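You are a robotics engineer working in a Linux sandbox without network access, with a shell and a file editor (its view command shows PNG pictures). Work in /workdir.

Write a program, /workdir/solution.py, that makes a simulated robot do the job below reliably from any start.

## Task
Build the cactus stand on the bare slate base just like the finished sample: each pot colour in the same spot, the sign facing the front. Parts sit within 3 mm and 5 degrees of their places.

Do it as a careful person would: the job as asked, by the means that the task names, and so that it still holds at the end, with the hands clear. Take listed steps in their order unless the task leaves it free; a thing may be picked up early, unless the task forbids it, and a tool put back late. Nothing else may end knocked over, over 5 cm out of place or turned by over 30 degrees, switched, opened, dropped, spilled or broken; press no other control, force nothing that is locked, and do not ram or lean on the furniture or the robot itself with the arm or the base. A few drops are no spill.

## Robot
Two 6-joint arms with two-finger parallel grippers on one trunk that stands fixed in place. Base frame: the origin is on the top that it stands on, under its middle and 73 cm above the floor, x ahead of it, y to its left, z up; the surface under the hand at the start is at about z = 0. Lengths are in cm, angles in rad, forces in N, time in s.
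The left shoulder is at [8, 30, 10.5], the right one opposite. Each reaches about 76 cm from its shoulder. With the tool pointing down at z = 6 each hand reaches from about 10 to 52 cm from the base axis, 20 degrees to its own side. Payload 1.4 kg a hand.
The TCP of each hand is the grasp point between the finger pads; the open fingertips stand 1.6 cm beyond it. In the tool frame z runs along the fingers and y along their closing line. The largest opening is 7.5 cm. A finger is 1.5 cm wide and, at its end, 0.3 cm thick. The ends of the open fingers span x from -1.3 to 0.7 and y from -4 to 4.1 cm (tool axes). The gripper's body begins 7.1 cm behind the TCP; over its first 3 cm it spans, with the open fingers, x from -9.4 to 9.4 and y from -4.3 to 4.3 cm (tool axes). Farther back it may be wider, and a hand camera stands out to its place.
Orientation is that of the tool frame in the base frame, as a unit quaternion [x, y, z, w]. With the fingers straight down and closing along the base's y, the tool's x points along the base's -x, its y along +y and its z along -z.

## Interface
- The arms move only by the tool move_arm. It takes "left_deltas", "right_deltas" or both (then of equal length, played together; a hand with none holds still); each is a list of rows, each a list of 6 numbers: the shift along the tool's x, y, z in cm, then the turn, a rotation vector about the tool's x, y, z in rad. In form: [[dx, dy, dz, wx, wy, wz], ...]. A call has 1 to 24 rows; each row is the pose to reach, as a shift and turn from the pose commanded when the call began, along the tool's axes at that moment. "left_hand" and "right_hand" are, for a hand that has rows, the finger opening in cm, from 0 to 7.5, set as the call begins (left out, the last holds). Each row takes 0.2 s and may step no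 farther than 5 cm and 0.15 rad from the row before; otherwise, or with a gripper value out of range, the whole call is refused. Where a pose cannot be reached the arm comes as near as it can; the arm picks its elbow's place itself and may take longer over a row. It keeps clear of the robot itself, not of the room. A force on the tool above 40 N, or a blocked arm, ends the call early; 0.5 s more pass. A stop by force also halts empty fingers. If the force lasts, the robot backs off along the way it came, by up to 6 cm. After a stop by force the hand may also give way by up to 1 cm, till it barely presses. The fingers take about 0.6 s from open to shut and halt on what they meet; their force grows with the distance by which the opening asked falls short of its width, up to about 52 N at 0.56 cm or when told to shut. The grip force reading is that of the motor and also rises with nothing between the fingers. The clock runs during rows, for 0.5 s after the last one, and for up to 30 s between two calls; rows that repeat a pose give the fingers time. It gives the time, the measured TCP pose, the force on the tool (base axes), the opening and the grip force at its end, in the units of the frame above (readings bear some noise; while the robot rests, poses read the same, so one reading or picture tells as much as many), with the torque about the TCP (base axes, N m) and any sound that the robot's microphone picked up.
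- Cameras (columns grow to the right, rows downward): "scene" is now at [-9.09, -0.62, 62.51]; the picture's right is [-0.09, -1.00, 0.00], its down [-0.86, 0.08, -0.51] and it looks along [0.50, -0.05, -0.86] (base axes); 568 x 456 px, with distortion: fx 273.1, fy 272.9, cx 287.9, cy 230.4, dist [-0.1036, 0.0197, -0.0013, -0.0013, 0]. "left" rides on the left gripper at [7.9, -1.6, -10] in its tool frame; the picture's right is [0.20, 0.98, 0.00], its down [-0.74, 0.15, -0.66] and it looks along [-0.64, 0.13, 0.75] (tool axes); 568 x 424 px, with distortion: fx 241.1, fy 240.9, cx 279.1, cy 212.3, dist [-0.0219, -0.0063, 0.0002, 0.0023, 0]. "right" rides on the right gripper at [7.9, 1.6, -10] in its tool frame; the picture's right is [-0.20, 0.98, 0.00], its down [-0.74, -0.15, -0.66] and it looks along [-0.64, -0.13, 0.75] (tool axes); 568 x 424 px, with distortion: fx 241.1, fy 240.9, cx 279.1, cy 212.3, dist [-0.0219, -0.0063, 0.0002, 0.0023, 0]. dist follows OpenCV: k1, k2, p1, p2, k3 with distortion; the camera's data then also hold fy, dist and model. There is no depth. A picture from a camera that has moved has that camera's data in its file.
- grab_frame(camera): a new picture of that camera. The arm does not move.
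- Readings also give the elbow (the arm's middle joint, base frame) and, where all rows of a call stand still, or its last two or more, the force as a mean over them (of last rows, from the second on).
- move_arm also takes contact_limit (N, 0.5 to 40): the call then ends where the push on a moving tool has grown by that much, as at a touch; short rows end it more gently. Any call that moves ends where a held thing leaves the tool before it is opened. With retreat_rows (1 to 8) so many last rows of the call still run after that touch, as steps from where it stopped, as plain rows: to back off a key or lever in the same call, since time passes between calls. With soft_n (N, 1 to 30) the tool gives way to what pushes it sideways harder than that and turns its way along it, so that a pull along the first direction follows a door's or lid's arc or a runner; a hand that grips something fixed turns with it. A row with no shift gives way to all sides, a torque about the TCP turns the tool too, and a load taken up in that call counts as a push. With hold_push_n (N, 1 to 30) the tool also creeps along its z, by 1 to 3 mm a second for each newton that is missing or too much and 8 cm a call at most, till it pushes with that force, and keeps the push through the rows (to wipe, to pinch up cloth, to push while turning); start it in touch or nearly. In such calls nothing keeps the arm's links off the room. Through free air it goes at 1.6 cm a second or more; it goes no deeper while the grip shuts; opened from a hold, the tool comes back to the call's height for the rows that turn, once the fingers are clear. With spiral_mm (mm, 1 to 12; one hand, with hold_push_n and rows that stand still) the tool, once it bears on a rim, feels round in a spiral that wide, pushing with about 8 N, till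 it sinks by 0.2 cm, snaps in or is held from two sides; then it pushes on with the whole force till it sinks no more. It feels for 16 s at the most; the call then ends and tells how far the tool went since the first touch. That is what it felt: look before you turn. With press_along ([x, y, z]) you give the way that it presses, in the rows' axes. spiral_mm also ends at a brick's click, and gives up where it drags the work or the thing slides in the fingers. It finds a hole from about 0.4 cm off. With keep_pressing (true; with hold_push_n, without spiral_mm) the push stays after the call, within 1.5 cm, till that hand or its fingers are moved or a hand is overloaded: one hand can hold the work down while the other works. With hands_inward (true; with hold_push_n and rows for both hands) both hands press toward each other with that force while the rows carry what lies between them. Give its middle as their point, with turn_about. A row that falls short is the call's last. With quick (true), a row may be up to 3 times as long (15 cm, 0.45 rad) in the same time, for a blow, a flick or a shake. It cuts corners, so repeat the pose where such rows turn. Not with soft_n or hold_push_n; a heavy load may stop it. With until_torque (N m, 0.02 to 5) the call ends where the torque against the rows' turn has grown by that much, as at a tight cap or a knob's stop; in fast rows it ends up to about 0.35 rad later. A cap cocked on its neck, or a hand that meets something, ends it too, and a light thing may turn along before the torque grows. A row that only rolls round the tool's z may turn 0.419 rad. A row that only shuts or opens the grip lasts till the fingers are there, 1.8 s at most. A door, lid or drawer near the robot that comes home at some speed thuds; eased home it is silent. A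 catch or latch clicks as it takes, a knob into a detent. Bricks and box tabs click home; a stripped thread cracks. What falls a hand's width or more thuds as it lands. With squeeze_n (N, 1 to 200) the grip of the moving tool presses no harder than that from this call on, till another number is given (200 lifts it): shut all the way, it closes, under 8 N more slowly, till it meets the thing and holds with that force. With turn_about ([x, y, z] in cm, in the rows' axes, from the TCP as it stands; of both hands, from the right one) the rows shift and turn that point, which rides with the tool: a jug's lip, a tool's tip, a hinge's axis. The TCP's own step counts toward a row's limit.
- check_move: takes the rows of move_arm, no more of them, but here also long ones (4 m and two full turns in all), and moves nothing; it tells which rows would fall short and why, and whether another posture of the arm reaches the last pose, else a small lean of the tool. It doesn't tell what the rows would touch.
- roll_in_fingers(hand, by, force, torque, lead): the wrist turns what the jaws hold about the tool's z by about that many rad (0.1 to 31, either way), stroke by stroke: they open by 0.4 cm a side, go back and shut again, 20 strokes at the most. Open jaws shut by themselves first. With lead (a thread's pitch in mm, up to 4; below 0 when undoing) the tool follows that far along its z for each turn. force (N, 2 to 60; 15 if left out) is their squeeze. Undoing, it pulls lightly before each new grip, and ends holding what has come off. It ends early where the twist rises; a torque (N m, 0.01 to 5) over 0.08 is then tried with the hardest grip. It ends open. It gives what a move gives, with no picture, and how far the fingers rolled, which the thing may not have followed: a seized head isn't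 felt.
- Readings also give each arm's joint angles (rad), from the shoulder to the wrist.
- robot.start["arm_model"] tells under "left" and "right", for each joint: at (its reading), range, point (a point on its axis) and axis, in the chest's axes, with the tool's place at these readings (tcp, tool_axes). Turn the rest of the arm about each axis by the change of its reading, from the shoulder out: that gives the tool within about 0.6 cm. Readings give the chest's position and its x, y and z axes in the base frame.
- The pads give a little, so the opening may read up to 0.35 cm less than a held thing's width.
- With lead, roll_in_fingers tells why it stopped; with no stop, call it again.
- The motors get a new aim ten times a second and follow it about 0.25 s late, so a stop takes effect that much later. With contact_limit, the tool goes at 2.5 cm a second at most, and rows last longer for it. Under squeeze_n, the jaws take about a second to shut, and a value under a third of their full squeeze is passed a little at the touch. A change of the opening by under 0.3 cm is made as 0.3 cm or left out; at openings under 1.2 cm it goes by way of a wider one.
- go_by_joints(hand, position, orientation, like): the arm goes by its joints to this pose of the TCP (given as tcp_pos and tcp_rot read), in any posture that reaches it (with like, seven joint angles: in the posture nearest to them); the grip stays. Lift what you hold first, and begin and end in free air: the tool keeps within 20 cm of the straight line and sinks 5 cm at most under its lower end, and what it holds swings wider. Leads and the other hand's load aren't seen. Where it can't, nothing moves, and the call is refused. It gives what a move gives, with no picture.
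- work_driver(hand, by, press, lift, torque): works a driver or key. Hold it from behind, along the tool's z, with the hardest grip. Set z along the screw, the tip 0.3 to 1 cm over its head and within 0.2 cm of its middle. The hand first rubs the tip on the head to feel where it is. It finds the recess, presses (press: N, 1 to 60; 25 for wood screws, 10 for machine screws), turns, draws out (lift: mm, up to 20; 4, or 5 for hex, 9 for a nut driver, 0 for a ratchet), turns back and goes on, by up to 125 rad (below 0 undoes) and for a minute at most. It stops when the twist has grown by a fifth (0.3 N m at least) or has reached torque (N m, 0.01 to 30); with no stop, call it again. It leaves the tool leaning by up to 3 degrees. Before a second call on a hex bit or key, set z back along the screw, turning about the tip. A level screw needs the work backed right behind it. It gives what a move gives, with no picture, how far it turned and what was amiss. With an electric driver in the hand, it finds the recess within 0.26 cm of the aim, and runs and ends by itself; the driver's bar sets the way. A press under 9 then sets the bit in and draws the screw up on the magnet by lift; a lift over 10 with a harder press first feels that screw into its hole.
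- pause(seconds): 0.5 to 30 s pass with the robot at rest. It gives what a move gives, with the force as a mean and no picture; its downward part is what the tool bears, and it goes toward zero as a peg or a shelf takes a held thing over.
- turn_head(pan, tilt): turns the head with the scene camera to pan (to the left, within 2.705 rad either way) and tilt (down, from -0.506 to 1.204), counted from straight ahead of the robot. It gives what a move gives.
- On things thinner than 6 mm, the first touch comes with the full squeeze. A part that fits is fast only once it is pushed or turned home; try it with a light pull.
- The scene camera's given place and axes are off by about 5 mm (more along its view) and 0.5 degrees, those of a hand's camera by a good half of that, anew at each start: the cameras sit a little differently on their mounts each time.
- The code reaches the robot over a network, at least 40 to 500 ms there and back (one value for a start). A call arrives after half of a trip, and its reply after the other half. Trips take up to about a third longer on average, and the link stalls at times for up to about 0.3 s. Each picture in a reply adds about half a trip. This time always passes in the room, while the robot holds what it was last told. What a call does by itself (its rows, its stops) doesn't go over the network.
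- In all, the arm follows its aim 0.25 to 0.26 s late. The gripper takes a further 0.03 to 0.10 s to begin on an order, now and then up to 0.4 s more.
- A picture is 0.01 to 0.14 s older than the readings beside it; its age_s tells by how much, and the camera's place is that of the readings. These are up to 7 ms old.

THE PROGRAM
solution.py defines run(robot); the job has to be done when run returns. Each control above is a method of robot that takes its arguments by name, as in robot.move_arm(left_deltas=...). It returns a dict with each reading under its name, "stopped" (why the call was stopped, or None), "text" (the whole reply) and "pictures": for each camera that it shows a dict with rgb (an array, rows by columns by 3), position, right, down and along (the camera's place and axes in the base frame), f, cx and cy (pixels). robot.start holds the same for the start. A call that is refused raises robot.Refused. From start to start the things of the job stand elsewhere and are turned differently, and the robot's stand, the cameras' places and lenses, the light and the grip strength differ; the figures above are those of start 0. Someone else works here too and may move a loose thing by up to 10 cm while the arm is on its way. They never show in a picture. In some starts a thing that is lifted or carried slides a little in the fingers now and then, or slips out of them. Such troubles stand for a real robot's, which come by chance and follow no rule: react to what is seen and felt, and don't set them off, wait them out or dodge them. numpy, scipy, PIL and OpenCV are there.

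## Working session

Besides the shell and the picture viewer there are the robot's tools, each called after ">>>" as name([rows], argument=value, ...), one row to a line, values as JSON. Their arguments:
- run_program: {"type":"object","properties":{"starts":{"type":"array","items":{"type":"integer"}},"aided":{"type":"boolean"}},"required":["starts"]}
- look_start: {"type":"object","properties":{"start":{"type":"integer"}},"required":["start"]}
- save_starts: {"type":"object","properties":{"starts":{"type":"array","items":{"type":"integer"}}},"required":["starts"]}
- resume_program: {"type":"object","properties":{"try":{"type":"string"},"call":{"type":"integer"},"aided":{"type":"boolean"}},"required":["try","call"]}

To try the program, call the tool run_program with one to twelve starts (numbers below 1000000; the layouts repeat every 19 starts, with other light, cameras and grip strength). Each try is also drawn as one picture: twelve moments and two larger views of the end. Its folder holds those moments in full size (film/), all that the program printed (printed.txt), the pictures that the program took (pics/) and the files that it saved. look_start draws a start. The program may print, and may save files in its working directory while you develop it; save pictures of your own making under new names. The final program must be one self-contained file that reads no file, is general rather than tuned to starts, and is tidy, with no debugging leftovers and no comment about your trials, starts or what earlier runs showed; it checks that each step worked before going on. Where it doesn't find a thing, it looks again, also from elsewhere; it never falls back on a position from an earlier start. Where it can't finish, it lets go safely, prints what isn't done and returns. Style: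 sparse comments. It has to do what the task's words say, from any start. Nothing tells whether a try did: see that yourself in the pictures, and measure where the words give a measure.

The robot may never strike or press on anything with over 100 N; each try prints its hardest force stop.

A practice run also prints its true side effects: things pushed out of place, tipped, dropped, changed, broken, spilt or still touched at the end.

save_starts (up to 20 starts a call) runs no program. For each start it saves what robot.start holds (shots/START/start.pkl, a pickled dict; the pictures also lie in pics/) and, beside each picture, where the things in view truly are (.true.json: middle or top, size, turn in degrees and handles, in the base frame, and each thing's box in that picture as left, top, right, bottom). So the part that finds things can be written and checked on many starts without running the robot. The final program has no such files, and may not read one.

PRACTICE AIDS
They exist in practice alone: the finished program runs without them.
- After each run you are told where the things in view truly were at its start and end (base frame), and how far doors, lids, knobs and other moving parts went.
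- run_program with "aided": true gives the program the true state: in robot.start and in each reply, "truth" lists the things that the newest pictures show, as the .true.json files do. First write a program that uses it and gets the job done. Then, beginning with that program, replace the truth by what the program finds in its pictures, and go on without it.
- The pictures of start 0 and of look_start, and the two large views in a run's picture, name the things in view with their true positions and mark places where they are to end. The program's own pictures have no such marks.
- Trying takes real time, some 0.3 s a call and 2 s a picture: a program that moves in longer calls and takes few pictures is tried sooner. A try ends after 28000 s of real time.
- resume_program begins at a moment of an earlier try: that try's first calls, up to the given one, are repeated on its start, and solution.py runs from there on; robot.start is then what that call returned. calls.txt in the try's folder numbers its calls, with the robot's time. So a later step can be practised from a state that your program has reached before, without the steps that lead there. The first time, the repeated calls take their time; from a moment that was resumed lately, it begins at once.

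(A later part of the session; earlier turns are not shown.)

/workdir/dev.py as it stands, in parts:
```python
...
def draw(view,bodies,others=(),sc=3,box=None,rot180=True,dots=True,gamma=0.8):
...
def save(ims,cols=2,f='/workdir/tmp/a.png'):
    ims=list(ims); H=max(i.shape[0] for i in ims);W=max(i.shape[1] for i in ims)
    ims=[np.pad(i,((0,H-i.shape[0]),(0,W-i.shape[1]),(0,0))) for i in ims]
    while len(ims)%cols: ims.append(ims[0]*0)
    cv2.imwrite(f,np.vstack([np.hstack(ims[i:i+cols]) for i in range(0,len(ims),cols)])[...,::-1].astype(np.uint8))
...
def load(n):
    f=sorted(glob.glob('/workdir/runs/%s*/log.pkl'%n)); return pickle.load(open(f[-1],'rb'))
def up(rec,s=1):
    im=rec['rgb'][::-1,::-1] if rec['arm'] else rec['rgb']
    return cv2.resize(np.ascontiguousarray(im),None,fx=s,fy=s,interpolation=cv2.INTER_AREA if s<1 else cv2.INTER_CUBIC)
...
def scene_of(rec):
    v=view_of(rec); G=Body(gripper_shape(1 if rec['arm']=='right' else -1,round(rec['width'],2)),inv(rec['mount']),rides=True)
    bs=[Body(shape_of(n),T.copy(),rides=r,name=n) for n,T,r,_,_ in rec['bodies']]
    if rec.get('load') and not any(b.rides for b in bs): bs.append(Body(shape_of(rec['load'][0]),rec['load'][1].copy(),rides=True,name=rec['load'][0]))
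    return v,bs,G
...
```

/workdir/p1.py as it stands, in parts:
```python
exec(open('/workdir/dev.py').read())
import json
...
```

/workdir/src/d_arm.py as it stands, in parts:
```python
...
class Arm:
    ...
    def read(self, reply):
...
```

>>> run_program(starts=[95,97,106,108,109,103,98,99])

```text
start 95: the program ran to its end; ended at 964 s after 707 calls; force stops 0; side effects: none; picture: runs/028_start95/film.png
truly, at the start (base frame, cm): bare slate base middle [25.5, -10.6, 0.8], turned -88.0 degrees; stepped side panel middle [44.8, 9.5, 7.2], turned -90.0 degrees; stepped side panel middle [44.8, 4.5, 7.2], turned -90.0 degrees; plant shelf board middle [8.3, -7.2, 0.4], turned 98.0 degrees; plant shelf board middle [26.4, 5.5, 0.4], turned -59.0 degrees; plant shelf board middle [34.9, 7.5, 0.4], turned -84.0 degrees; red-potted cactus middle [19.4, -23.7, 1.5], turned -116.0 degrees; pink-potted cactus middle [15.0, -17.7, 2.3], turned -87.0 degrees; yellow-potted cactus middle [28.0, -26.0, 1.7], turned -133.0 degrees; blue-potted cactus middle [30.2, -30.9, 1.5], turned -61.0 degrees; black-potted cactus middle [37.3, -18.5, 2.3], turned -165.0 degrees; white-potted cactus middle [35.6, -27.3, 2.0], turned -75.0 degrees; little shop sign middle [41.5, -7.5, 1.7], turned -90.0 degrees; white eaves frame middle [42.3, 25.5, 0.4], turned -90.0 degrees; gold finial middle [41.6, 35.5, 1.3], turned 90.0 degrees; glazed roof middle [27.3, 26.0, 3.2], turned -90.0 degrees
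truly, at the end (base frame, cm): bare slate base middle [25.5, -10.6, 0.8], turned -88.0 degrees; stepped side panel middle [25.8, -4.8, 7.5], turned -88.0 degrees; stepped side panel middle [26.3, -16.4, 7.5], turned -88.0 degrees; plant shelf board middle [28.5, -10.5, 8.8], turned -88.0 degrees; plant shelf board middle [22.1, -10.8, 4.0], turned -88.0 degrees; plant shelf board middle [25.3, -10.6, 6.4], turned -88.0 degrees; red-potted cactus middle [25.3, -13.0, 7.8], turned -38.0 degrees; pink-potted cactus middle [28.3, -8.1, 11.0], turned -107.0 degrees; yellow-potted cactus middle [22.1, -13.2, 5.6], turned -124.0 degrees; blue-potted cactus middle [22.0, -8.4, 5.4], turned -56.0 degrees; black-potted cactus middle [28.5, -12.9, 11.0], turned 148.0 degrees; white-potted cactus middle [25.2, -8.3, 8.3], turned -78.0 degrees; little shop sign middle [30.8, -10.4, 13.6], turned -88.0 degrees; green cactus kit middle [24.3, -43.0, 0.9], turned -88.0 degrees; brick plinth middle [29.5, 42.0, 1.0], turned -90.0 degrees; brown mailer left inner wall middle [10.8, -51.6, 0.2], turned to 0.0 degrees (shut 90.0, open 0.0)
truly, parts that move: brown mailer left inner wall turns from 90 (shut) to 0 (open) degrees: 0 at the start, 0 to 0 on the way, 0 at the end; brown mailer left lid wing turns from 90 (shut) to 0 (open) degrees: 0 at the start, 0 to 0 on the way, 0 at the end; brown mailer left back ear turns from 90 (shut) to 0 (open) degrees: 0 at the start, 0 to 0 on the way, 0 at the end
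board: the right arm would fall short
board: the left arm would fall short
board: the left arm would fall short
board: the right arm would fall short
board: the right arm would fall short
wall 1772 cpu 133 {'go_by_joints': (2, 2), 'check_move': (176, 218), 'move_arm': (349, 1051), 'turn_head': (8, 11), 'grab_frame': (172, 349)}

start 97: the program ran to its end; ended at 801 s after 691 calls; force stops 0; side effects: none; picture: runs/028_start97/film.png
truly, at the start (base frame, cm): bare slate base middle [31.4, -9.5, 0.8], turned -96.0 degrees; stepped side panel middle [44.8, 9.5, 7.2], turned -90.0 degrees; stepped side panel middle [44.8, 4.5, 7.2], turned -90.0 degrees; plant shelf board middle [13.7, -12.2, 0.4], turned 118.0 degrees; plant shelf board middle [19.2, 8.7, 0.4], turned 24.0 degrees; plant shelf board middle [35.2, 8.5, 0.4], turned 81.0 degrees; red-potted cactus middle [23.0, -21.3, 1.5], turned 26.0 degrees; pink-potted cactus middle [15.7, -27.6, 2.3], turned -71.0 degrees; yellow-potted cactus middle [26.9, -25.3, 1.7], turned -81.0 degrees; blue-potted cactus middle [27.0, -30.3, 1.5], turned -64.0 degrees; black-potted cactus middle [39.5, -23.8, 2.3], turned 99.0 degrees; white-potted cactus middle [45.7, -24.3, 2.0], turned 165.0 degrees; little shop sign middle [41.5, -7.5, 1.7], turned -90.0 degrees; white eaves frame middle [42.3, 25.5, 0.4], turned -90.0 degrees; gold finial middle [41.6, 35.5, 1.3], turned 90.0 degrees; glazed roof middle [27.3, 26.0, 3.2], turned -90.0 degrees
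truly, at the end (base frame, cm): bare slate base middle [31.4, -9.5, 0.8], turned -96.0 degrees; stepped side panel middle [32.7, -3.8, 7.5], turned -96.0 degrees; stepped side panel middle [31.3, -15.3, 7.5], turned -96.0 degrees; plant shelf board middle [28.1, -9.1, 4.0], turned 83.0 degrees; plant shelf board middle [31.3, -9.5, 6.4], turned 83.0 degrees; plant shelf board middle [34.4, -9.8, 8.8], turned 83.0 degrees; red-potted cactus middle [30.9, -11.8, 7.8], turned 92.0 degrees; pink-potted cactus middle [34.7, -7.4, 11.0], turned 50.0 degrees; yellow-potted cactus middle [27.8, -11.5, 5.6], turned -74.0 degrees; blue-potted cactus middle [28.3, -6.8, 5.4], turned -104.0 degrees; black-potted cactus middle [34.1, -12.2, 11.0], turned 80.0 degrees; white-potted cactus middle [31.6, -7.1, 8.3], turned 149.0 degrees; little shop sign middle [36.8, -10.1, 13.6], turned -97.0 degrees; green cactus kit middle [24.3, -43.0, 0.9], turned -88.0 degrees; brown mailer left inner wall middle [10.8, -51.6, 0.2], turned to 0.0 degrees (shut 90.0, open 0.0); brick plinth middle [29.5, 42.0, 1.0], turned -90.0 degrees
truly, parts that move: brown mailer left inner wall turns from 90 (shut) to 0 (open) degrees: 0 at the start, 0 to 0 on the way, 0 at the end; brown mailer left lid wing turns from 90 (shut) to 0 (open) degrees: 0 at the start, 0 to 0 on the way, 0 at the end; brown mailer left wall top turns from 90 (shut) to 0 (open) degrees: 0 at the start, 0 to 0 on the way, 0 at the end; brown mailer left back ear turns from 90 (shut) to 0 (open) degrees: 0 at the start, 0 to 0 on the way, 0 at the end
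wall 1541 cpu 96 {'go_by_joints': (2, 2), 'check_move': (150, 145), 'move_arm': (369, 973), 'turn_head': (3, 4), 'grab_frame': (167, 312)}

start 106: the program ran to its end; ended at 932 s after 688 calls; force stops 0; side effects: none; picture: runs/028_start106/film.png
truly, at the start (base frame, cm): bare slate base middle [31.5, -10.8, 0.8], turned -84.0 degrees; stepped side panel middle [44.8, 9.5, 7.2], turned -90.0 degrees; stepped side panel middle [44.8, 4.5, 7.2], turned -90.0 degrees; plant shelf board middle [25.7, 6.2, 0.4], turned 61.0 degrees; plant shelf board middle [35.0, 9.6, 0.4], turned 94.0 degrees; plant shelf board middle [12.7, -2.7, 0.4], turned 127.0 degrees; red-potted cactus middle [12.5, -14.1, 1.5], turned 113.0 degrees; pink-potted cactus middle [14.0, -27.1, 2.3], turned -71.0 degrees; yellow-potted cactus middle [17.0, -22.7, 1.7], turned -82.0 degrees; blue-potted cactus middle [41.9, -22.9, 1.5], turned -78.0 degrees; black-potted cactus middle [43.1, -18.7, 2.3], turned -22.0 degrees; white-potted cactus middle [23.2, -30.6, 2.0], turned -6.0 degrees; little shop sign middle [41.5, -7.5, 1.7], turned -90.0 degrees; white eaves frame middle [42.3, 25.5, 0.4], turned -90.0 degrees; gold finial middle [41.6, 35.5, 1.3], turned 90.0 degrees; finished sample stand middle [46.0, -36.2, 7.5], turned -109.0 degrees
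truly, at the end (base frame, cm): bare slate base middle [31.5, -10.8, 0.8], turned -84.0 degrees; stepped side panel middle [31.5, -4.9, 7.5], turned -84.0 degrees; stepped side panel middle [32.7, -16.5, 7.5], turned -84.0 degrees; plant shelf board middle [34.5, -10.4, 8.8], turned 96.0 degrees; plant shelf board middle [31.3, -10.8, 6.4], turned 96.0 degrees; plant shelf board middle [28.1, -11.1, 4.0], turned 96.0 degrees; red-potted cactus middle [31.5, -13.2, 7.8], turned 98.0 degrees; pink-potted cactus middle [34.2, -8.0, 11.0], turned -44.0 degrees; yellow-potted cactus middle [28.4, -13.4, 5.6], turned 17.0 degrees; blue-potted cactus middle [27.9, -8.7, 5.4], turned -81.0 degrees; black-potted cactus middle [34.7, -12.8, 11.0], turned -61.0 degrees; white-potted cactus middle [31.1, -8.4, 8.3], turned 36.0 degrees; little shop sign middle [36.8, -10.2, 13.6], turned -84.0 degrees; green cactus kit middle [24.3, -43.0, 0.9], turned -88.0 degrees; brown mailer left inner wall middle [10.8, -51.6, 0.2], turned to 0.0 degrees (shut 90.0, open 0.0); brick plinth middle [29.5, 42.0, 1.0], turned -90.0 degrees
truly, parts that move: brown mailer left inner wall turns from 90 (shut) to 0 (open) degrees: 0 at the start, 0 to 0 on the way, 0 at the end; brown mailer left back ear turns from 90 (shut) to 0 (open) degrees: 0 at the start, 0 to 0 on the way, 0 at the end; brown mailer left wall top turns from 90 (shut) to 0 (open) degrees: 0 at the start, 0 to 0 on the way, 0 at the end
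pot: the pot 11 isn't where it was
wall 1640 cpu 140 {'go_by_joints': (2, 2), 'check_move': (172, 196), 'move_arm': (336, 941), 'turn_head': (6, 6), 'grab_frame': (172, 339)}

start 108: the program ran to its end; ended at 825 s after 809 calls; force stops 0; side effects: none; picture: runs/028_start108/film.png
truly, at the start (base frame, cm): bare slate base middle [30.0, -14.4, 0.8], turned -92.0 degrees; stepped side panel middle [44.8, 4.5, 7.2], turned -90.0 degrees; stepped side panel middle [44.8, -0.5, 7.2], turned -90.0 degrees; plant shelf board middle [59.2, 5.5, 0.4], turned 117.0 degrees; plant shelf board middle [10.4, 1.8, 0.4], turned -102.0 degrees; plant shelf board middle [31.1, 5.9, 0.4], turned -115.0 degrees; red-potted cactus middle [17.0, -26.0, 1.5], turned 115.0 degrees; pink-potted cactus middle [17.3, -20.5, 2.3], turned -64.0 degrees; yellow-potted cactus middle [27.1, -25.0, 1.7], turned -91.0 degrees; blue-potted cactus middle [29.6, -32.5, 1.5], turned 41.0 degrees; black-potted cactus middle [33.6, -25.1, 2.3], turned -70.0 degrees; white-potted cactus middle [31.5, -38.5, 2.0], turned -29.0 degrees; little shop sign middle [41.5, -12.5, 1.7], turned -90.0 degrees; gold finial middle [41.6, 30.5, 1.3], turned 90.0 degrees; seedling trough middle [41.3, 37.3, 1.1], turned -90.0 degrees; little potting table middle [47.3, 37.3, 2.5], turned -90.0 degrees
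truly, at the end (base frame, cm): bare slate base middle [30.1, -14.4, 0.8], turned -92.0 degrees; stepped side panel middle [30.9, -8.7, 7.5], turned -92.0 degrees; stepped side panel middle [30.4, -20.2, 7.5], turned -92.0 degrees; plant shelf board middle [26.7, -14.3, 4.0], turned 87.0 degrees; plant shelf board middle [29.9, -14.4, 6.4], turned -93.0 degrees; plant shelf board middle [33.1, -14.6, 8.8], turned -93.0 degrees; red-potted cactus middle [29.7, -16.8, 7.8], turned -173.0 degrees; pink-potted cactus middle [33.3, -12.2, 11.0], turned -45.0 degrees; yellow-potted cactus middle [26.6, -16.6, 5.6], turned -136.0 degrees; blue-potted cactus middle [26.9, -11.9, 5.4], turned 43.0 degrees; black-potted cactus middle [32.9, -17.0, 11.0], turned -144.0 degrees; white-potted cactus middle [30.1, -12.0, 8.3], turned -17.0 degrees; little shop sign middle [35.4, -14.7, 13.6], turned -93.0 degrees; green cactus kit middle [24.3, -48.0, 0.9], turned -88.0 degrees; brick plinth middle [29.5, 37.0, 1.0], turned -90.0 degrees; brown mailer left inner wall middle [10.8, -56.6, 0.2], turned to 0.0 degrees (shut 90.0, open 0.0)
truly, parts that move: brown mailer left inner wall turns from 90 (shut) to 0 (open) degrees: 0 at the start, 0 to 0 on the way, 0 at the end; brown mailer left back ear turns from 90 (shut) to 0 (open) degrees: 0 at the start, 0 to 0 on the way, 0 at the end
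board: the board 3 isn't where it was
pot: the left arm would fall short
wall 1890 cpu 160 {'go_by_joints': (2, 2), 'check_move': (172, 155), 'move_arm': (406, 1124), 'turn_head': (7, 10), 'grab_frame': (222, 427)}

start 109: the program ran to its end; ended at 1144 s after 1024 calls; force stops 0; side effects: none; picture: runs/028_start109/film.png
truly, at the start (base frame, cm): bare slate base middle [27.3, -10.6, 0.8], turned -101.0 degrees; stepped side panel middle [44.8, 9.5, 7.2], turned -90.0 degrees; stepped side panel middle [44.8, 4.5, 7.2], turned -90.0 degrees; plant shelf board middle [23.7, 7.4, 0.4], turned -93.0 degrees; plant shelf board middle [33.1, 10.6, 0.4], turned -116.0 degrees; plant shelf board middle [11.1, 0.3, 0.4], turned -105.0 degrees; red-potted cactus middle [20.1, -23.0, 1.5], turned 109.0 degrees; pink-potted cactus middle [14.1, -28.3, 2.3], turned -59.0 degrees; yellow-potted cactus middle [27.8, -22.4, 1.7], turned -80.0 degrees; blue-potted cactus middle [38.6, -25.0, 1.5], turned -38.0 degrees; black-potted cactus middle [39.8, -19.6, 2.3], turned -81.0 degrees; white-potted cactus middle [40.3, -30.1, 2.0], turned -158.0 degrees; little shop sign middle [41.5, -7.5, 1.7], turned -90.0 degrees; white eaves frame middle [42.3, 25.5, 0.4], turned -90.0 degrees; gold finial middle [41.6, 35.5, 1.3], turned 90.0 degrees; glazed roof middle [27.3, 26.0, 3.2], turned -90.0 degrees
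truly, at the end (base frame, cm): bare slate base middle [27.3, -10.6, 0.8], turned -101.0 degrees; stepped side panel middle [29.0, -5.0, 7.5], turned -101.0 degrees; stepped side panel middle [26.8, -16.4, 7.5], turned -101.0 degrees; plant shelf board middle [27.2, -10.6, 6.4], turned -101.0 degrees; plant shelf board middle [30.3, -11.2, 8.8], turned -101.0 degrees; plant shelf board middle [24.0, -10.0, 4.0], turned -101.0 degrees; red-potted cactus middle [27.2, -13.1, 7.9], turned 178.0 degrees; pink-potted cactus middle [30.8, -8.9, 11.0], turned -75.0 degrees; yellow-potted cactus middle [23.6, -12.4, 5.6], turned -140.0 degrees; blue-potted cactus middle [24.5, -7.6, 5.4], turned -59.0 degrees; black-potted cactus middle [29.8, -13.5, 11.0], turned -108.0 degrees; white-potted cactus middle [27.6, -8.2, 8.3], turned -172.0 degrees; little shop sign middle [32.6, -11.6, 13.6], turned -101.0 degrees; green cactus kit middle [24.3, -43.0, 0.9], turned -88.0 degrees; brown mailer left inner wall middle [10.8, -51.6, 0.2], turned to 0.0 degrees (shut 90.0, open 0.0); brick plinth middle [29.5, 42.0, 1.0], turned -90.0 degrees
truly, parts that move: brown mailer left inner wall turns from 90 (shut) to 0 (open) degrees: 0 at the start, 0 to 0 on the way, 0 at the end; brown mailer left front ear turns from 90 (shut) to 0 (open) degrees: -0 at the start, -0 to -0 on the way, -0 at the end; brown mailer left lid wing turns from 90 (shut) to 0 (open) degrees: 0 at the start, 0 to 0 on the way, 0 at the end; brown mailer left back ear turns from 90 (shut) to 0 (open) degrees: 0 at the start, 0 to 0 on the way, 0 at the end
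pot: the left arm would fall short
pot: the left arm would fall short
pot: the left arm would fall short
sign: the sign doesn't go in
wall 2390 cpu 213 {'go_by_joints': (2, 2), 'check_move': (197, 216), 'move_arm': (571, 1482), 'turn_head': (7, 8), 'grab_frame': (247, 453)}

start 103: the program ran to its end; ended at 858 s after 773 calls; force stops 0; side effects: none; picture: runs/028_start103/film.png
truly, at the start (base frame, cm): bare slate base middle [30.1, -5.9, 0.8], turned -93.0 degrees; stepped side panel middle [44.8, 14.5, 7.2], turned -90.0 degrees; stepped side panel middle [44.8, 9.5, 7.2], turned -90.0 degrees; plant shelf board middle [13.3, 14.0, 0.4], turned 178.0 degrees; plant shelf board middle [17.3, -5.7, 0.4], turned -101.0 degrees; plant shelf board middle [29.6, 10.9, 0.4], turned -146.0 degrees; red-potted cactus middle [23.0, -16.8, 1.5], turned -68.0 degrees; pink-potted cactus middle [11.8, -20.2, 2.3], turned -81.0 degrees; yellow-potted cactus middle [28.4, -17.6, 1.7], turned -58.0 degrees; blue-potted cactus middle [22.7, -21.3, 1.5], turned -73.0 degrees; black-potted cactus middle [37.1, -19.2, 2.3], turned -74.0 degrees; white-potted cactus middle [35.5, -25.6, 2.0], turned -55.0 degrees; little shop sign middle [41.5, -2.5, 1.7], turned -90.0 degrees; white eaves frame middle [42.3, 30.5, 0.4], turned -90.0 degrees; gold finial middle [41.6, 40.5, 1.3], turned 90.0 degrees; glazed roof middle [27.3, 31.0, 3.2], turned -90.0 degrees
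truly, at the end (base frame, cm): bare slate base middle [30.1, -5.9, 0.8], turned -93.0 degrees; stepped side panel middle [31.0, -0.2, 7.5], turned -93.0 degrees; stepped side panel middle [30.4, -11.7, 7.5], turned -93.0 degrees; plant shelf board middle [26.8, -5.7, 4.0], turned -93.0 degrees; plant shelf board middle [30.0, -5.9, 6.4], turned -93.0 degrees; plant shelf board middle [33.1, -6.1, 8.8], turned -93.0 degrees; red-potted cactus middle [29.2, -8.3, 7.7], turned -21.0 degrees; pink-potted cactus middle [32.0, -3.7, 10.5], turned -109.0 degrees; yellow-potted cactus middle [26.6, -8.1, 5.6], turned -88.0 degrees; blue-potted cactus middle [26.8, -3.3, 5.4], turned -3.0 degrees; black-potted cactus middle [31.7, -8.5, 10.5], turned -96.0 degrees; white-potted cactus middle [30.1, -3.5, 8.3], turned -65.0 degrees; little shop sign middle [35.5, -6.2, 13.6], turned -93.0 degrees; green cactus kit middle [24.3, -38.0, 0.9], turned -88.0 degrees; brown mailer left inner wall middle [10.8, -46.6, 0.2], turned to 0.0 degrees (shut 90.0, open 0.0); brick plinth middle [29.5, 47.0, 1.0], turned -90.0 degrees
truly, parts that move: brown mailer left inner wall turns from 90 (shut) to 0 (open) degrees: 0 at the start, 0 to 0 on the way, 0 at the end; brown mailer left wall top turns from 90 (shut) to 0 (open) degrees: 0 at the start, 0 to 0 on the way, 0 at the end; brown mailer left back ear turns from 90 (shut) to 0 (open) degrees: 0 at the start, 0 to 0 on the way, 0 at the end; brown mailer left outer wall turns from 90 (shut) to 0 (open) degrees: -0 at the start, -0 to -0 on the way, -0 at the end
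wall 1886 cpu 171 {'go_by_joints': (2, 2), 'check_move': (162, 173), 'move_arm': (418, 1147), 'turn_head': (3, 3), 'grab_frame': (188, 379)}

start 98: the program ran to its end; ended at 1917 s after 1213 calls; force stops 0; side effects: none; picture: runs/028_start98/film.png
truly, at the start (base frame, cm): bare slate base middle [29.0, -9.6, 0.8], turned -100.0 degrees; stepped side panel middle [44.8, 9.5, 7.2], turned -90.0 degrees; stepped side panel middle [44.8, 4.5, 7.2], turned -90.0 degrees; plant shelf board middle [8.9, 9.6, 0.4], turned -85.0 degrees; plant shelf board middle [14.0, -14.9, 0.4], turned 121.0 degrees; plant shelf board middle [29.5, 4.9, 0.4], turned 25.0 degrees; red-potted cactus middle [24.4, -22.3, 1.5], turned -85.0 degrees; pink-potted cactus middle [15.7, -25.9, 2.3], turned -175.0 degrees; yellow-potted cactus middle [32.5, -21.3, 1.7], turned -99.0 degrees; blue-potted cactus middle [25.7, -32.1, 1.5], turned -42.0 degrees; black-potted cactus middle [37.5, -23.9, 2.3], turned -40.0 degrees; white-potted cactus middle [23.4, -27.8, 2.0], turned -159.0 degrees; little shop sign middle [41.5, -7.5, 1.7], turned -90.0 degrees; white eaves frame middle [42.3, 25.5, 0.4], turned -90.0 degrees; gold finial middle [41.6, 35.5, 1.3], turned 90.0 degrees; glazed roof middle [27.3, 26.0, 3.2], turned -90.0 degrees
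truly, at the end (base frame, cm): bare slate base middle [29.1, -9.7, 0.8], turned -100.0 degrees; stepped side panel middle [30.7, -4.1, 7.5], turned -100.0 degrees; stepped side panel middle [28.7, -15.5, 7.5], turned -100.0 degrees; plant shelf board middle [28.9, -9.6, 6.4], turned -100.0 degrees; plant shelf board middle [25.8, -9.1, 4.0], turned 80.0 degrees; plant shelf board middle [32.1, -10.2, 8.8], turned 80.0 degrees; red-potted cactus middle [24.6, -23.8, 1.0], turned -116.0 degrees; pink-potted cactus middle [32.4, -7.9, 11.0], turned -90.0 degrees; yellow-potted cactus middle [32.5, -21.3, 1.7], turned -99.0 degrees; blue-potted cactus middle [25.7, -32.1, 1.5], turned -42.0 degrees; black-potted cactus middle [31.6, -12.6, 11.0], turned -63.0 degrees; white-potted cactus middle [29.4, -7.3, 8.3], turned -147.0 degrees; little shop sign middle [41.5, -7.5, 1.7], turned -90.0 degrees; green cactus kit middle [24.3, -43.0, 0.9], turned -88.0 degrees; orange crate kit middle [32.3, -43.0, 0.9], turned -88.0 degrees; brown mailer left inner wall middle [10.8, -51.6, 0.2], turned to 0.0 degrees (shut 90.0, open 0.0)
truly, parts that move: brown mailer left inner wall turns from 90 (shut) to 0 (open) degrees: 0 at the start, 0 to 0 on the way, 0 at the end; brown mailer left back ear turns from 90 (shut) to 0 (open) degrees: 0 at the start, 0 to 0 on the way, 0 at the end; brown mailer left wall top turns from 90 (shut) to 0 (open) degrees: 0 at the start, 0 to 0 on the way, 0 at the end; brown mailer left lid wing turns from 90 (shut) to 0 (open) degrees: 0 at the start, 0 to 0 on the way, 0 at the end
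pot: the pot 6 isn't where it was
pot: the left arm would fall short
pot: the left arm would fall short
pot: the pot 8 doesn't go in
pot: the pot 8 isn't where it was
pot: not all pots can be found
pot: not all pots can be found
pot: not all pots can be found
pot: not all pots can be found
pot: the right arm stopped: it fell short
pot: not all pots can be found
TROUBLE the pot couldn't be put in its place
wall 3258 cpu 344 {'go_by_joints': (3, 3), 'check_move': (276, 423), 'move_arm': (533, 1704), 'turn_head': (83, 185), 'grab_frame': (318, 591)}

start 99: the program ran to its end; ended at 1349 s after 1059 calls; force stops 0; side effects: none; picture: runs/028_start99/film.png
truly, at the start (base frame, cm): bare slate base middle [28.7, -5.8, 0.8], turned -101.0 degrees; stepped side panel middle [44.8, 14.5, 7.2], turned -90.0 degrees; stepped side panel middle [44.8, 9.5, 7.2], turned -90.0 degrees; plant shelf board middle [15.7, -2.6, 0.4], turned 83.0 degrees; plant shelf board middle [28.4, 16.8, 0.4], turned -101.0 degrees; plant shelf board middle [35.5, 12.1, 0.4], turned -94.0 degrees; red-potted cactus middle [33.7, -19.3, 1.5], turned -86.0 degrees; pink-potted cactus middle [18.4, -21.1, 2.3], turned 81.0 degrees; yellow-potted cactus middle [17.8, -15.5, 1.7], turned -66.0 degrees; blue-potted cactus middle [27.4, -26.9, 1.5], turned -85.0 degrees; black-potted cactus middle [39.4, -13.9, 2.3], turned -38.0 degrees; white-potted cactus middle [46.8, -15.1, 2.0], turned -51.0 degrees; little shop sign middle [41.5, -2.5, 1.7], turned -90.0 degrees; white eaves frame middle [42.3, 30.5, 0.4], turned -90.0 degrees; finished sample stand middle [47.4, -30.9, 7.5], turned -95.0 degrees; gold finial middle [41.6, 40.5, 1.3], turned 90.0 degrees
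truly, at the end (base frame, cm): bare slate base middle [28.4, -2.8, 0.8], turned -101.0 degrees; stepped side panel middle [30.1, 2.8, 7.5], turned -101.0 degrees; stepped side panel middle [28.0, -8.6, 7.5], turned -100.0 degrees; plant shelf board middle [28.3, -2.8, 6.4], turned 79.0 degrees; plant shelf board middle [25.2, -2.2, 4.0], turned -101.0 degrees; plant shelf board middle [31.4, -3.4, 8.8], turned -100.0 degrees; red-potted cactus middle [27.8, -5.1, 7.8], turned -119.0 degrees; pink-potted cactus middle [31.8, -1.0, 11.0], turned 147.0 degrees; yellow-potted cactus middle [24.7, -4.5, 5.6], turned 0.0 degrees; blue-potted cactus middle [25.6, 0.2, 5.4], turned -78.0 degrees; black-potted cactus middle [33.8, -12.6, 1.2], turned 157.0 degrees; white-potted cactus middle [28.8, -0.4, 8.3], turned -83.0 degrees; little shop sign middle [33.7, -3.8, 13.6], turned -101.0 degrees; green cactus kit middle [24.3, -38.0, 0.9], turned -88.0 degrees; brown mailer left inner wall middle [10.8, -46.6, 0.2], turned to 0.0 degrees (shut 90.0, open 0.0); brown mailer left wall top middle [10.8, -50.0, 0.2], turned to 0.0 degrees (shut 90.0, open 0.0)
truly, parts that move: brown mailer left inner wall turns from 90 (shut) to 0 (open) degrees: 0 at the start, 0 to 0 on the way, 0 at the end; brown mailer left wall top turns from 90 (shut) to 0 (open) degrees: 0 at the start, 0 to 0 on the way, 0 at the end; brown mailer left back ear turns from 90 (shut) to 0 (open) degrees: 0 at the start, 0 to 0 on the way, 0 at the end
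sign: the sign doesn't go in
wall 3019 cpu 380 {'go_by_joints': (2, 2), 'check_move': (184, 239), 'move_arm': (607, 1792), 'turn_head': (5, 6), 'grab_frame': (261, 589)}
```

```bash
cd /workdir; grep -n "plan \|TROUBLE\|SHORT\|STOP\|relay\|placed" runs/028_start103/log.txt | cut -c1-170; awk '/snapshot.*sign/{f=1} f' runs/028_start103/log.txt | cut -c1-150 | grep -v settle | head -90
```

```text
33:27 plan ('panel', 1) panel 1 l cost=0.03 lean=20. turn=0.
62:56 placed panel 1 l score=0.8 d=[0.02,-0.01,-0.02,-0.12,0.3,-0.11] n=264.
64:58 plan ('panel', -1) panel 2 l cost=0. lean=20. turn=0.
105:99 placed panel 2 l score=0.8 d=[0.02,0.02,-0.02,0.14,0.06,0.13] n=276.
107:101 plan ('board', 0) board 3 l cost=0. lean=14. turn=0.
131:125 placed board 3 l score=0.89 d=[0.01,-0.01,-0.02,-0.11,-0.42,0.05] n=245.
133:127 plan ('board', 1) board 4 r cost=0.3 lean=20. turn=0.
157:151 placed board 4 r score=0.85 d=[0.,-0.,-0.01,-0.11,-0.18,-0.04] n=235.
159:153 plan ('board', 2) board 5 r cost=0. lean=14. turn=0.
188:182 placed board 5 r score=0.9 d=[0.01,0.01,-0.01,0.09,-0.36,0.03] n=245.
190:184 relay pot 10 r cost=6.22 opening=3. z=[0.14,0.,-0.99] to=[33.,-21.]
200:194 plan ('pot', 2, 1) pot 10 r cost=0.56 lean=24. turn=0.
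225:219 placed pot 10 r score=0.97 d=[-0.03,-0.06,0.1,-0.33,-1.19,0.] n=115.
227:221 plan ('pot', 2, -1) pot 7 r cost=0.53 lean=24. turn=0.
252:246 placed pot 7 r score=0.96 d=[-0.03,0.01,0.05,-0.52,-1.45,-0.] n=112.
254:248 plan ('pot', 1, 1) pot 11 r cost=0.55 lean=24. turn=0.
279:273 placed pot 11 r score=0.99 d=[-0.05,-0.04,0.1,0.09,-1.41,-0.] n=114.
281:275 plan ('pot', 1, -1) pot 6 l cost=0.53 lean=24. turn=0.
380:374 placed pot 6 l score=0.68 d=[0.04,-0.08,0.37,0.06,2.27,-0.] n=94.
382:376 plan ('pot', 0, 1) pot 8 l cost=0.54 lean=24. turn=0.
406:400 placed pot 8 l score=0.9 d=[-0.01,-0.02,0.01,-0.52,-0.39,0.] n=114.
408:402 plan ('pot', 0, -1) pot 9 r cost=0.55 lean=24. turn=0.
433:427 placed pot 9 r score=0.95 d=[-0.04,-0.02,0.05,0.24,-0.95,0.] n=114.
435:429 plan ('sign',) sign r cost=2.09 lean=20. turn=0.
515:509 placed sign r score=0.78 d=[0.1,-0.07,-0.04,1.85,-1.92,0.22] n=184.
428 snapshot 663 sign 
429 plan ('sign',) sign r cost=2.09 lean=20. turn=0.
430 part sign r score=0.93 d=[0.03,-0.43,0.23,-0.05,0.12,0.79] n=184.
431 part sign r score=0.93 d=[-0.06,0.1,-0.01,-0.26,-0.04,0.1] n=181.
433 part sign r score=0.9 d=[0.11,-0.02,-0.04,0.08,-0.04,0.01] n=193.
435 grip r w=0.29 e=[-0.05,-0.03,-0.11,-0.19,0.27,0.09] f=[0.8,0.7,1.]
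436 load r score=0.75 d=[-0.02,0.01,0.,-0.1,0.01,-0.21] n=123. w=0.29
437 load r score=0.8 d=[-0.02,0.,-0.,0.03,-0.24,-0.17] n=121. w=0.29
438 stand r score=0.62 d=[0.03,-0.15,0.01,0.13,-0.3,0.06] sd=[0.05,0.08,0.06] lean=[-0.01,-0.15]
439 aside l score=0.65 s2=0.81 d=[-0.,0.07,-0.16,0.86,-0.,-0.01] sd=[0.02,0.03,0.02] n=280.
440 snapshot 686 hover 
441 load r score=0.77 d=[0.01,-0.,-0.,0.01,-0.18,0.18] n=121. w=0.29
442 stand r score=0.69 d=[-0.05,0.05,-0.,-0.18,0.18,-0.13] sd=[0.04,0.06,0.04] lean=[0.2,0.25]
443 aside l score=0.74 s2=0.81 d=[0.,0.09,0.29,-0.06,0.01,-0.04] sd=[0.02,0.03,0.02] n=292.
446 load r score=0.82 d=[-0.01,-0.,-0.01,0.11,-0.46,-0.04] n=114. w=0.29
447 stand r score=0.71 d=[-0.01,0.06,0.02,-0.01,0.02,0.06] sd=[0.04,0.06,0.04] lean=[0.2,0.36]
448 aside l score=0.68 s2=0.8 d=[-0.,0.02,0.2,-0.22,0.,-0.01] sd=[0.02,0.04,0.02] n=316.
451 load r score=0.56 d=[-0.01,-0.,-0.,0.03,0.05,0.06] n=104. w=0.29
452 stand r score=0.72 d=[-0.01,-0.01,0.02,-0.07,-0.,0.02] sd=[0.04,0.06,0.04] lean=[0.3,0.48]
453 aside l score=0.67 s2=0.81 d=[-0.,0.01,-0.01,0.03,0.,-0.01] sd=[0.02,0.04,0.02] n=318.
455 aligned r e=[0.03,-0.01,2.48,0.1,-0.27,-0.] f=[0.1,0.8,0.6]
456 tap r e=[-0.02,-0.04,1.81,-0.62,0.6,0.] f=[0.5,-0.5,2.9]
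457 load r score=0.59 d=[-0.04,0.,-0.,0.06,-0.35,-0.34] n=101. w=0.29
458 stand r score=0.72 d=[-0.01,0.01,-0.02,-0.06,-0.09,-0.07] sd=[0.04,0.06,0.04] lean=[0.52,0.59]
459 aside l score=0.61 s2=0.82 d=[-0.,-0.09,-0.2,-3.98,-0.,-0.02] sd=[0.02,0.04,0.02] n=288.
462 load r score=0.6 d=[-0.01,-0.,-0.,0.06,0.03,0.05] n=105. w=0.29
463 stand r score=0.7 d=[0.03,0.,-0.03,0.04,-0.06,0.15] sd=[0.04,0.06,0.05] lean=[0.23,0.58]
464 aside l score=0.72 s2=0.83 d=[-0.,0.02,-0.01,1.51,-0.,-0.02] sd=[0.02,0.03,0.02] n=305.
466 aligned r e=[-0.,-0.02,2.45,0.34,0.34,0.18] f=[1.7,1.4,0.7]
467 tap r e=[-0.03,-0.05,1.89,-0.24,1.07,0.17] f=[-0.1,0.,1.7]
468 load r score=0.61 d=[-0.,-0.,-0.,0.02,0.02,0.01] n=102. w=0.29
469 stand r score=0.74 d=[-0.04,0.03,0.03,0.06,0.09,0.04] sd=[0.04,0.06,0.04] lean=[0.24,0.67]
470 aside l score=0.73 s2=0.82 d=[-0.,0.05,0.15,0.18,0.,-0.02] sd=[0.02,0.04,0.02] n=304.
473 load r score=0.56 d=[-0.02,-0.,-0.,0.02,0.01,-0.06] n=91. w=0.29
474 stand r score=0.72 d=[0.04,-0.04,-0.05,-0.06,-0.07,-0.13] sd=[0.04,0.06,0.05] lean=[0.2,0.65]
475 aside l score=0.7 s2=0.82 d=[-0.,-0.03,0.04,-0.31,0.,-0.03] sd=[0.02,0.03,0.02] n=293.
478 load r score=0.53 d=[-0.02,-0.,-0.,0.04,0.01,-0.13] n=89. w=0.29
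479 stand r score=0.74 d=[-0.03,0.02,0.,0.03,0.01,0.1] sd=[0.04,0.06,0.04] lean=[0.24,0.7]
480 aside l score=0.71 s2=0.82 d=[-0.,0.02,-0.02,0.17,0.,-0.02] sd=[0.02,0.04,0.02] n=307.
483 aligned r e=[0.02,-0.04,2.42,-0.06,-0.81,-0.22] f=[-0.3,-0.3,0.2]
484 tap r e=[0.08,-0.01,1.92,-0.56,-0.27,-0.03] f=[-0.5,-0.1,1.1]
485 tap r e=[-0.02,-0.09,1.37,-1.23,0.55,-0.04] f=[0.7,0.1,1.7]
486 load r score=0.54 d=[-0.02,-0.,-0.,0.01,0.04,-0.09] n=87. w=0.29
487 stand r score=0.7 d=[0.03,-0.06,0.04,0.01,0.07,-0.2] sd=[0.04,0.06,0.04] lean=[0.29,0.73]
488 aside l score=0.69 s2=0.82 d=[-0.,-0.04,-0.12,-0.92,-0.01,-0.05] sd=[0.02,0.04,0.02] n=281.
491 load r score=0.62 d=[-0.05,0.,-0.01,0.08,-0.29,-0.51] n=97. w=0.29
492 stand r score=0.72 d=[0.05,-0.04,-0.04,-0.13,-0.11,0.03] sd=[0.04,0.05,0.04] lean=[0.27,0.51]
493 aside l score=0.69 s2=0.82 d=[0.,-0.,0.01,-0.29,-0.,-0.02] sd=[0.02,0.03,0.02] n=282.
496 load r score=0.57 d=[-0.01,-0.,0.,-0.02,0.14,0.1] n=98. w=0.29
497 stand r score=0.71 d=[-0.,0.02,-0.01,0.02,-0.,0.12] sd=[0.04,0.06,0.04] lean=[0.07,0.52]
498 aside l score=0.67 s2=0.82 d=[-0.,0.07,-0.25,2.74,-0.01,-0.04] sd=[0.02,0.04,0.02] n=290.
501 aligned r e=[-0.03,-0.01,1.21,1.89,-0.95,0.47] f=[1.2,0.9,1.]
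502 tap r e=[-0.06,-0.04,1.02,1.69,-0.7,0.47] f=[-0.1,0.3,2.2]
503 tap r e=[-0.13,-0.1,0.2,0.81,0.37,0.44] f=[-1.2,-0.1,0.9]
504 load r score=0.82 d=[0.,-0.,-0.,0.1,-0.18,-0.05] n=106. w=0.29
505 stand r score=0.65 d=[-0.16,-0.09,-0.05,0.17,0.44,0.06] sd=[0.04,0.05,0.04] lean=[-0.,1.07]
506 aside l score=0.67 s2=0.75 d=[-0.,0.02,0.07,0.59,0.,-0.02] sd=[0.02,0.03,0.02] n=250.
507 press r e=[-0.02,0.03,0.16,0.44,-0.46,0.] f=[-2.1,-1.6,4.3]
508 stand r score=0.67 d=[0.16,0.26,0.07,-0.2,-0.4,-0.01] sd=[0.04,0.06,0.04] lean=[1.14,1.07]
509 placed sign r score=0.78 d=[0.1,-0.07,-0.04,1.85,-1.92,0.22] n=184.
```

View /workdir/runs/028_start103/film.png

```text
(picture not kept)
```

```bash
cd /workdir; sed -n 281,381p runs/028_start103/log.txt | grep -v "settle\|stand " | cut -c1-130 | head -70; python - <<'E'
exec(open('/workdir/dev.py').read())
L=load('028_start103')
idx=[273,374,400,427,438,508]
ims=[]
for i in idx:
    im=up(L[i],1.2); im=(255*(im/255)**0.7).astype(np.uint8); cv2.putText(im,str(i),(5,20),0,.7,(255,255,0),2); ims.append(im[120:,100:600])
save(ims,3)
E
```

```text
275 plan ('pot', 1, -1) pot 6 l cost=0.53 lean=24. turn=0.
276 part pot 6 l score=0.8 d=[-0.18,0.24,0.17,0.,-0.,0.] n=115.
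277 part pot 6 l score=0.87 d=[-0.07,-0.44,-0.16,0.,-0.,-0.] n=117.
279 part pot 6 l score=0.89 d=[0.12,0.25,0.18,-0.,-0.,0.] n=116.
281 grip l w=1.92 e=[0.,0.07,-0.02,-0.48,0.35,-0.63] f=[0.4,-1.9,1.3]
282 load l score=0.81 d=[0.04,-0.01,-0.02,-0.1,-0.71,-0.] n=69. w=1.92
283 load l score=0.79 d=[-0.02,-0.01,-0.02,-0.22,0.53,-0.] n=78. w=1.92
285 snapshot 478 hover 
286 load l score=0.78 d=[0.07,-0.05,0.,-0.06,-0.42,-0.] n=74. w=1.92
290 load l score=0.81 d=[-0.02,0.,-0.01,-0.08,-0.06,-0.] n=80. w=1.92
293 aligned l e=[-0.05,0.02,0.66,-0.21,-0.66,-0.03] f=[1.5,-3.6,-0.5]
294 tap l e=[-0.13,0.09,0.26,0.15,-0.34,-0.04] f=[-1.7,4.8,1.6]
295 tap l e=[-0.15,0.08,0.13,0.2,-0.22,-0.03] f=[-0.9,4.,4.8]
296 load l score=0.82 d=[0.01,-0.,-0.01,-0.16,0.12,-0.] n=57. w=1.92
298 press l e=[-0.04,0.03,0.36,-0.02,-0.29,0.04] f=[-1.2,2.9,6.8]
299 load l score=0.85 d=[0.03,-0.02,-0.01,-0.2,0.04,-0.] n=59. w=1.92
301 press l e=[0.,0.,0.34,-0.08,-0.17,0.03] f=[-0.6,1.7,12.1]
302 load l score=0.84 d=[-0.02,-0.,-0.01,-0.23,0.57,0.] n=79. w=1.92
306 load l score=0.85 d=[-0.02,0.03,0.01,-0.07,0.14,0.] n=78. w=1.92
310 load l score=0.83 d=[-0.02,0.03,0.03,-0.21,-0.15,-0.] n=78. w=1.92
314 aligned l e=[-0.,-0.01,0.73,-0.35,-0.18,-0.68] f=[1.8,-4.3,-0.4]
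315 tap l e=[-0.07,0.03,0.27,0.07,0.2,-0.71] f=[-2.1,5.7,0.9]
316 tap l e=[-0.1,0.03,0.12,0.21,0.36,-0.72] f=[-2.,4.9,3.6]
317 load l score=0.83 d=[0.02,-0.01,0.,-0.17,-0.19,-0.] n=59. w=1.92
319 press l e=[0.01,-0.03,0.36,0.06,-0.08,-0.53] f=[0.,1.1,7.5]
320 load l score=0.8 d=[0.04,-0.02,0.02,-0.19,0.16,0.] n=56. w=1.92
322 press l e=[0.11,-0.04,0.35,-0.36,0.11,-0.18] f=[-1.1,2.8,10.1]
323 load l score=0.91 d=[-0.05,-0.02,-0.04,0.05,1.52,-0.] n=74. w=1.92
327 load l score=0.83 d=[-0.06,0.04,0.02,-0.01,0.7,0.] n=77. w=1.92
331 load l score=0.85 d=[-0.03,0.02,0.01,0.02,0.51,-0.] n=81. w=1.92
335 aligned l e=[0.01,-0.03,0.88,0.12,1.92,-0.8] f=[0.3,1.4,-0.7]
336 tap l e=[-0.02,0.03,0.24,0.83,2.33,-0.78] f=[-2.8,5.8,-0.2]
337 load l score=0.72 d=[0.82,-0.,1.67,-0.03,8.99,-0.] n=74. w=1.92
339 press l e=[1.2,0.02,1.84,0.01,8.93,0.07] f=[1.,-1.4,9.6]
340 load l score=0.71 d=[-0.59,0.01,-0.39,0.23,-2.78,-0.] n=85. w=1.94
342 press l e=[1.11,0.03,1.22,-0.61,-6.33,1.26] f=[1.2,-1.3,16.6]
343 load l score=0.66 d=[-1.27,0.05,0.21,0.06,8.08,0.] n=89. w=1.94
347 load l score=0.69 d=[-0.2,0.04,-0.1,0.26,5.85,-0.] n=88. w=1.94
351 load l score=0.77 d=[-0.12,0.01,-0.05,0.13,4.24,0.] n=82. w=1.94
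355 aligned l e=[-0.46,-0.1,0.99,2.76,2.46,7.84] f=[-2.8,5.4,3.3]
356 load l score=0.75 d=[-2.97,0.02,-2.96,-0.48,7.32,-0.] n=113. w=1.92
360 load l score=0.76 d=[-0.68,0.01,0.01,0.,4.42,-0.] n=116. w=1.92
364 load l score=0.72 d=[0.37,-0.04,-0.18,-0.84,0.9,-0.] n=101. w=1.92
368 aligned l e=[-0.03,-0.1,0.65,0.2,1.,0.9] f=[0.2,-1.5,0.8]
369 tap l e=[-0.11,0.07,-0.21,1.36,1.5,0.84] f=[-1.3,3.3,0.]
370 load l score=0.77 d=[-0.,0.01,0.03,-2.31,-0.37,-0.] n=82. w=1.92
372 press l e=[-0.21,0.28,-1.12,0.24,0.96,0.25] f=[-0.4,-2.,5.3]
374 placed pot 6 l score=0.68 d=[0.04,-0.08,0.37,0.06,2.27,-0.] n=94.
375 snapshot 588 pot_0_1 
```

View /workdir/tmp/a.png

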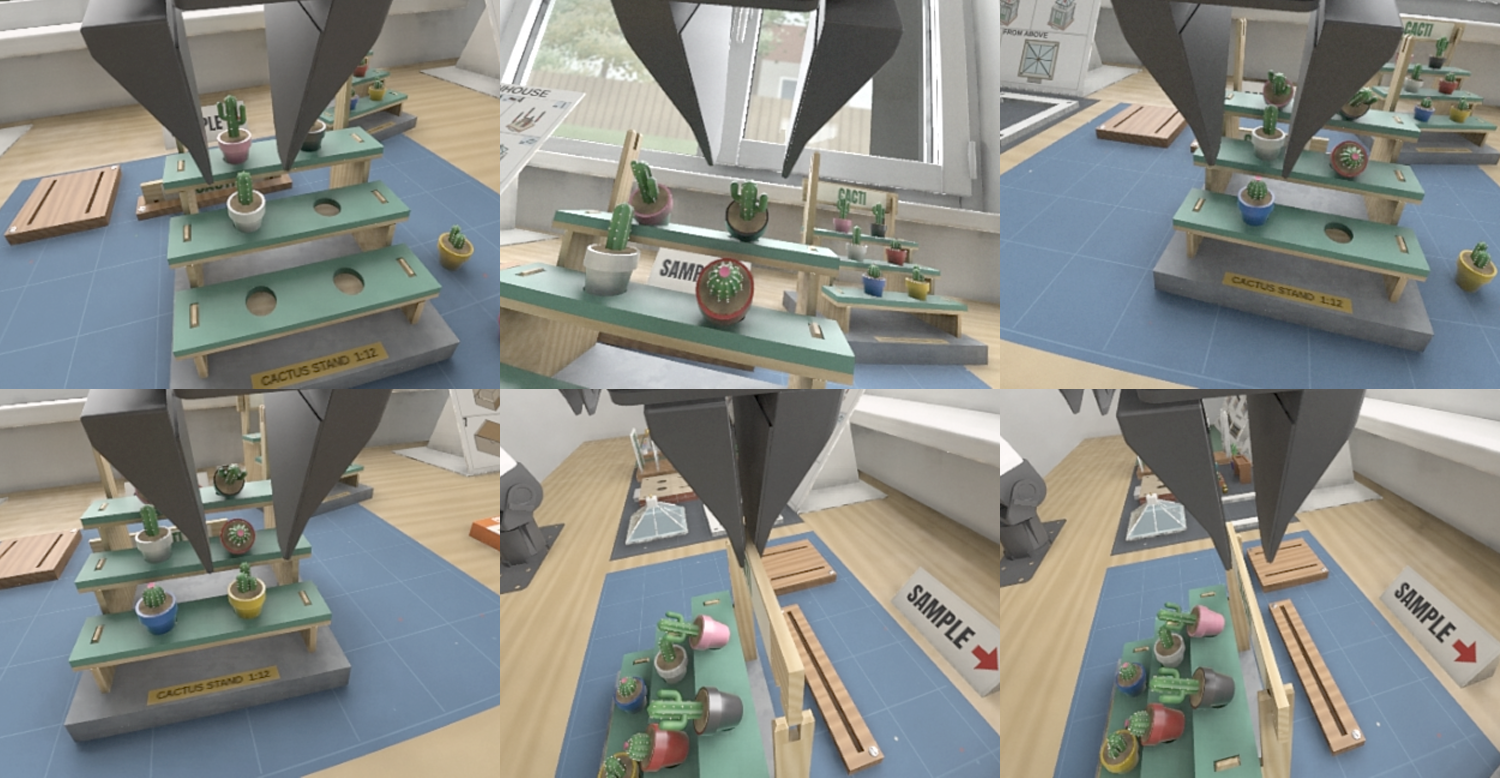

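```bash
cd /workdir; sed -n 289,306p runs/028_start103/log.txt | cut -c1-150; for s in 95 97 106 108 109 103 98 99; do echo $s $(awk '/plan/{k=$3} /press/{printf "%s%s ", substr(k,3,2), $4}' runs/028_start$s/log.txt | sed -E 's/e=\[[^,]*,[^,]*,([^,]*),[^ ]*/:\1/g'); done; python - <<'E'
exec(open('/workdir/dev.py').read())
L=load('028_start103')
ims=[]
for i in [282,290,296,299,317,337]:
    v,bs,G=scene_of(L[i]); im=draw(v,bs,[G],sc=6,box=(235,140,335,260),gamma=0.7); cv2.putText(im,str(i),(5,20),0,.7,(255,255,0),2); ims.append(cv2.resize(im,None,fx=.85,fy=.85,interpolation=cv2.INTER_AREA))
save(ims,3)
E
```

```text
283 load l score=0.79 d=[-0.02,-0.01,-0.02,-0.22,0.53,-0.] n=78. w=1.92
284 stand l score=0.92 d=[-0.3,-0.3,0.01,-0.66,0.32,0.04] sd=[0.04,0.04,0.02] lean=[-0.23,-0.01]
285 snapshot 478 hover 
286 load l score=0.78 d=[0.07,-0.05,0.,-0.06,-0.42,-0.] n=74. w=1.92
287 stand l score=0.92 d=[-0.,0.04,-0.02,0.03,-0.02,-0.01] sd=[0.03,0.03,0.02] lean=[-0.24,-0.11]
288 settle l k=0. e=[0.06,-0.07,0.18,-0.44,0.28,0.07]
289 settle l k=1. e=[0.,0.05,0.07,-0.01,0.52,0.05]
290 load l score=0.81 d=[-0.02,0.,-0.01,-0.08,-0.06,-0.] n=80. w=1.92
291 stand l score=0.92 d=[0.05,-0.05,0.01,-0.09,-0.07,-0.03] sd=[0.03,0.03,0.02] lean=[-0.27,-0.16]
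292 settle l k=0. e=[0.06,-0.04,0.09,-0.08,0.5,0.02]
293 aligned l e=[-0.05,0.02,0.66,-0.21,-0.66,-0.03] f=[1.5,-3.6,-0.5]
294 tap l e=[-0.13,0.09,0.26,0.15,-0.34,-0.04] f=[-1.7,4.8,1.6]
295 tap l e=[-0.15,0.08,0.13,0.2,-0.22,-0.03] f=[-0.9,4.,4.8]
296 load l score=0.82 d=[0.01,-0.,-0.01,-0.16,0.12,-0.] n=57. w=1.92
297 stand l score=0.9 d=[-0.14,0.04,-0.26,0.06,0.25,-0.08] sd=[0.03,0.03,0.02] lean=[-0.17,-0.08]
298 press l e=[-0.04,0.03,0.36,-0.02,-0.29,0.04] f=[-1.2,2.9,6.8]
299 load l score=0.85 d=[0.03,-0.02,-0.01,-0.2,0.04,-0.] n=59. w=1.92
300 stand l score=0.91 d=[-0.26,-0.09,-0.19,-0.12,0.53,-0.12] sd=[0.03,0.03,0.02] lean=[-0.13,-0.04]
95 pa:-0.03 pa:0.12 bo:-0.05 bo:-0.02 bo:0.02 po:0.12 po:0.06 po:0.15 po:-0.09 po:0.08 po:0.08 si:0.08
97 pa:-0.08 pa:0.03 bo:0.02 bo:0.03 bo:0.01 po:0.1 po:0.07 po:0.1 po:-0.03 po:0.03 po:0.13 si:0.12
106 pa:-0.02 pa:0.02 bo:0.01 bo:-0.05 bo:-0.04 po:0.12 po:0.08 po:0.1 po:-0.01 po:0.09 po:0.04 si:0.03
108 pa:-0.14 pa:0.04 bo:0.01 bo:-0.04 bo:-0.03 po:0.01 po:-0.11 po:0.17 po:-0.04 po:0.09 po:0. si:0.22 si:0.24 si:0.24 si:0.23 si:0.23 si:0.22 si:0.23 si:0.22 si:0.26 si:0.23 si:0.22 si:0.23 si:0.23 si:0.22 si:0.12
109 pa:-0.07 pa:-0.26 bo:-0.02 bo:-0.03 bo:0.02 po:0.12 po:0.06 po:0.12 po:0.14 po:0.05 po:0.13 si:0.2 si:0.2 si:0.2 si:0.21 si:0.21 si:0.2 si:0.2 si:0.21 si:0.06
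103 pa:-0.08 pa:-0.04 bo:-0.01 bo:-0. bo:-0.02 po:0.13 po:0.08 po:0.11 po:0.36 po:0.34 po:0.36 po:0.35 po:1.84 po:1.22 po:-1.12 po:-0.12 po:0.03 si:0.16
98 pa:0. pa:-0.03 bo:-0.01 bo:-0.04 bo:-0.05 po:0.02 po:0.07 po:0.12 po:0.29 po:0.29 po:0.3 po:0.29 po:0.25 po:0.25 po:0.22 po:0.22 po:0.21 po:0.21 po:0.24 po:0.24 po:0.27 po:1.37
99 pa:-0.04 pa:0.01 bo:-0.03 bo:0. bo:-0.05 po:-0.09 po:0.17 po:0.08 po:-0.1 po:0.04 po:-0.04 si:0.18 si:0.18 si:0.19 si:0.2 si:0.22 si:0.2 si:0.24 si:0.25 si:0.23 si:0.24 si:0.23 si:0.25 si:0.23 si:0.28 si:0.08
```

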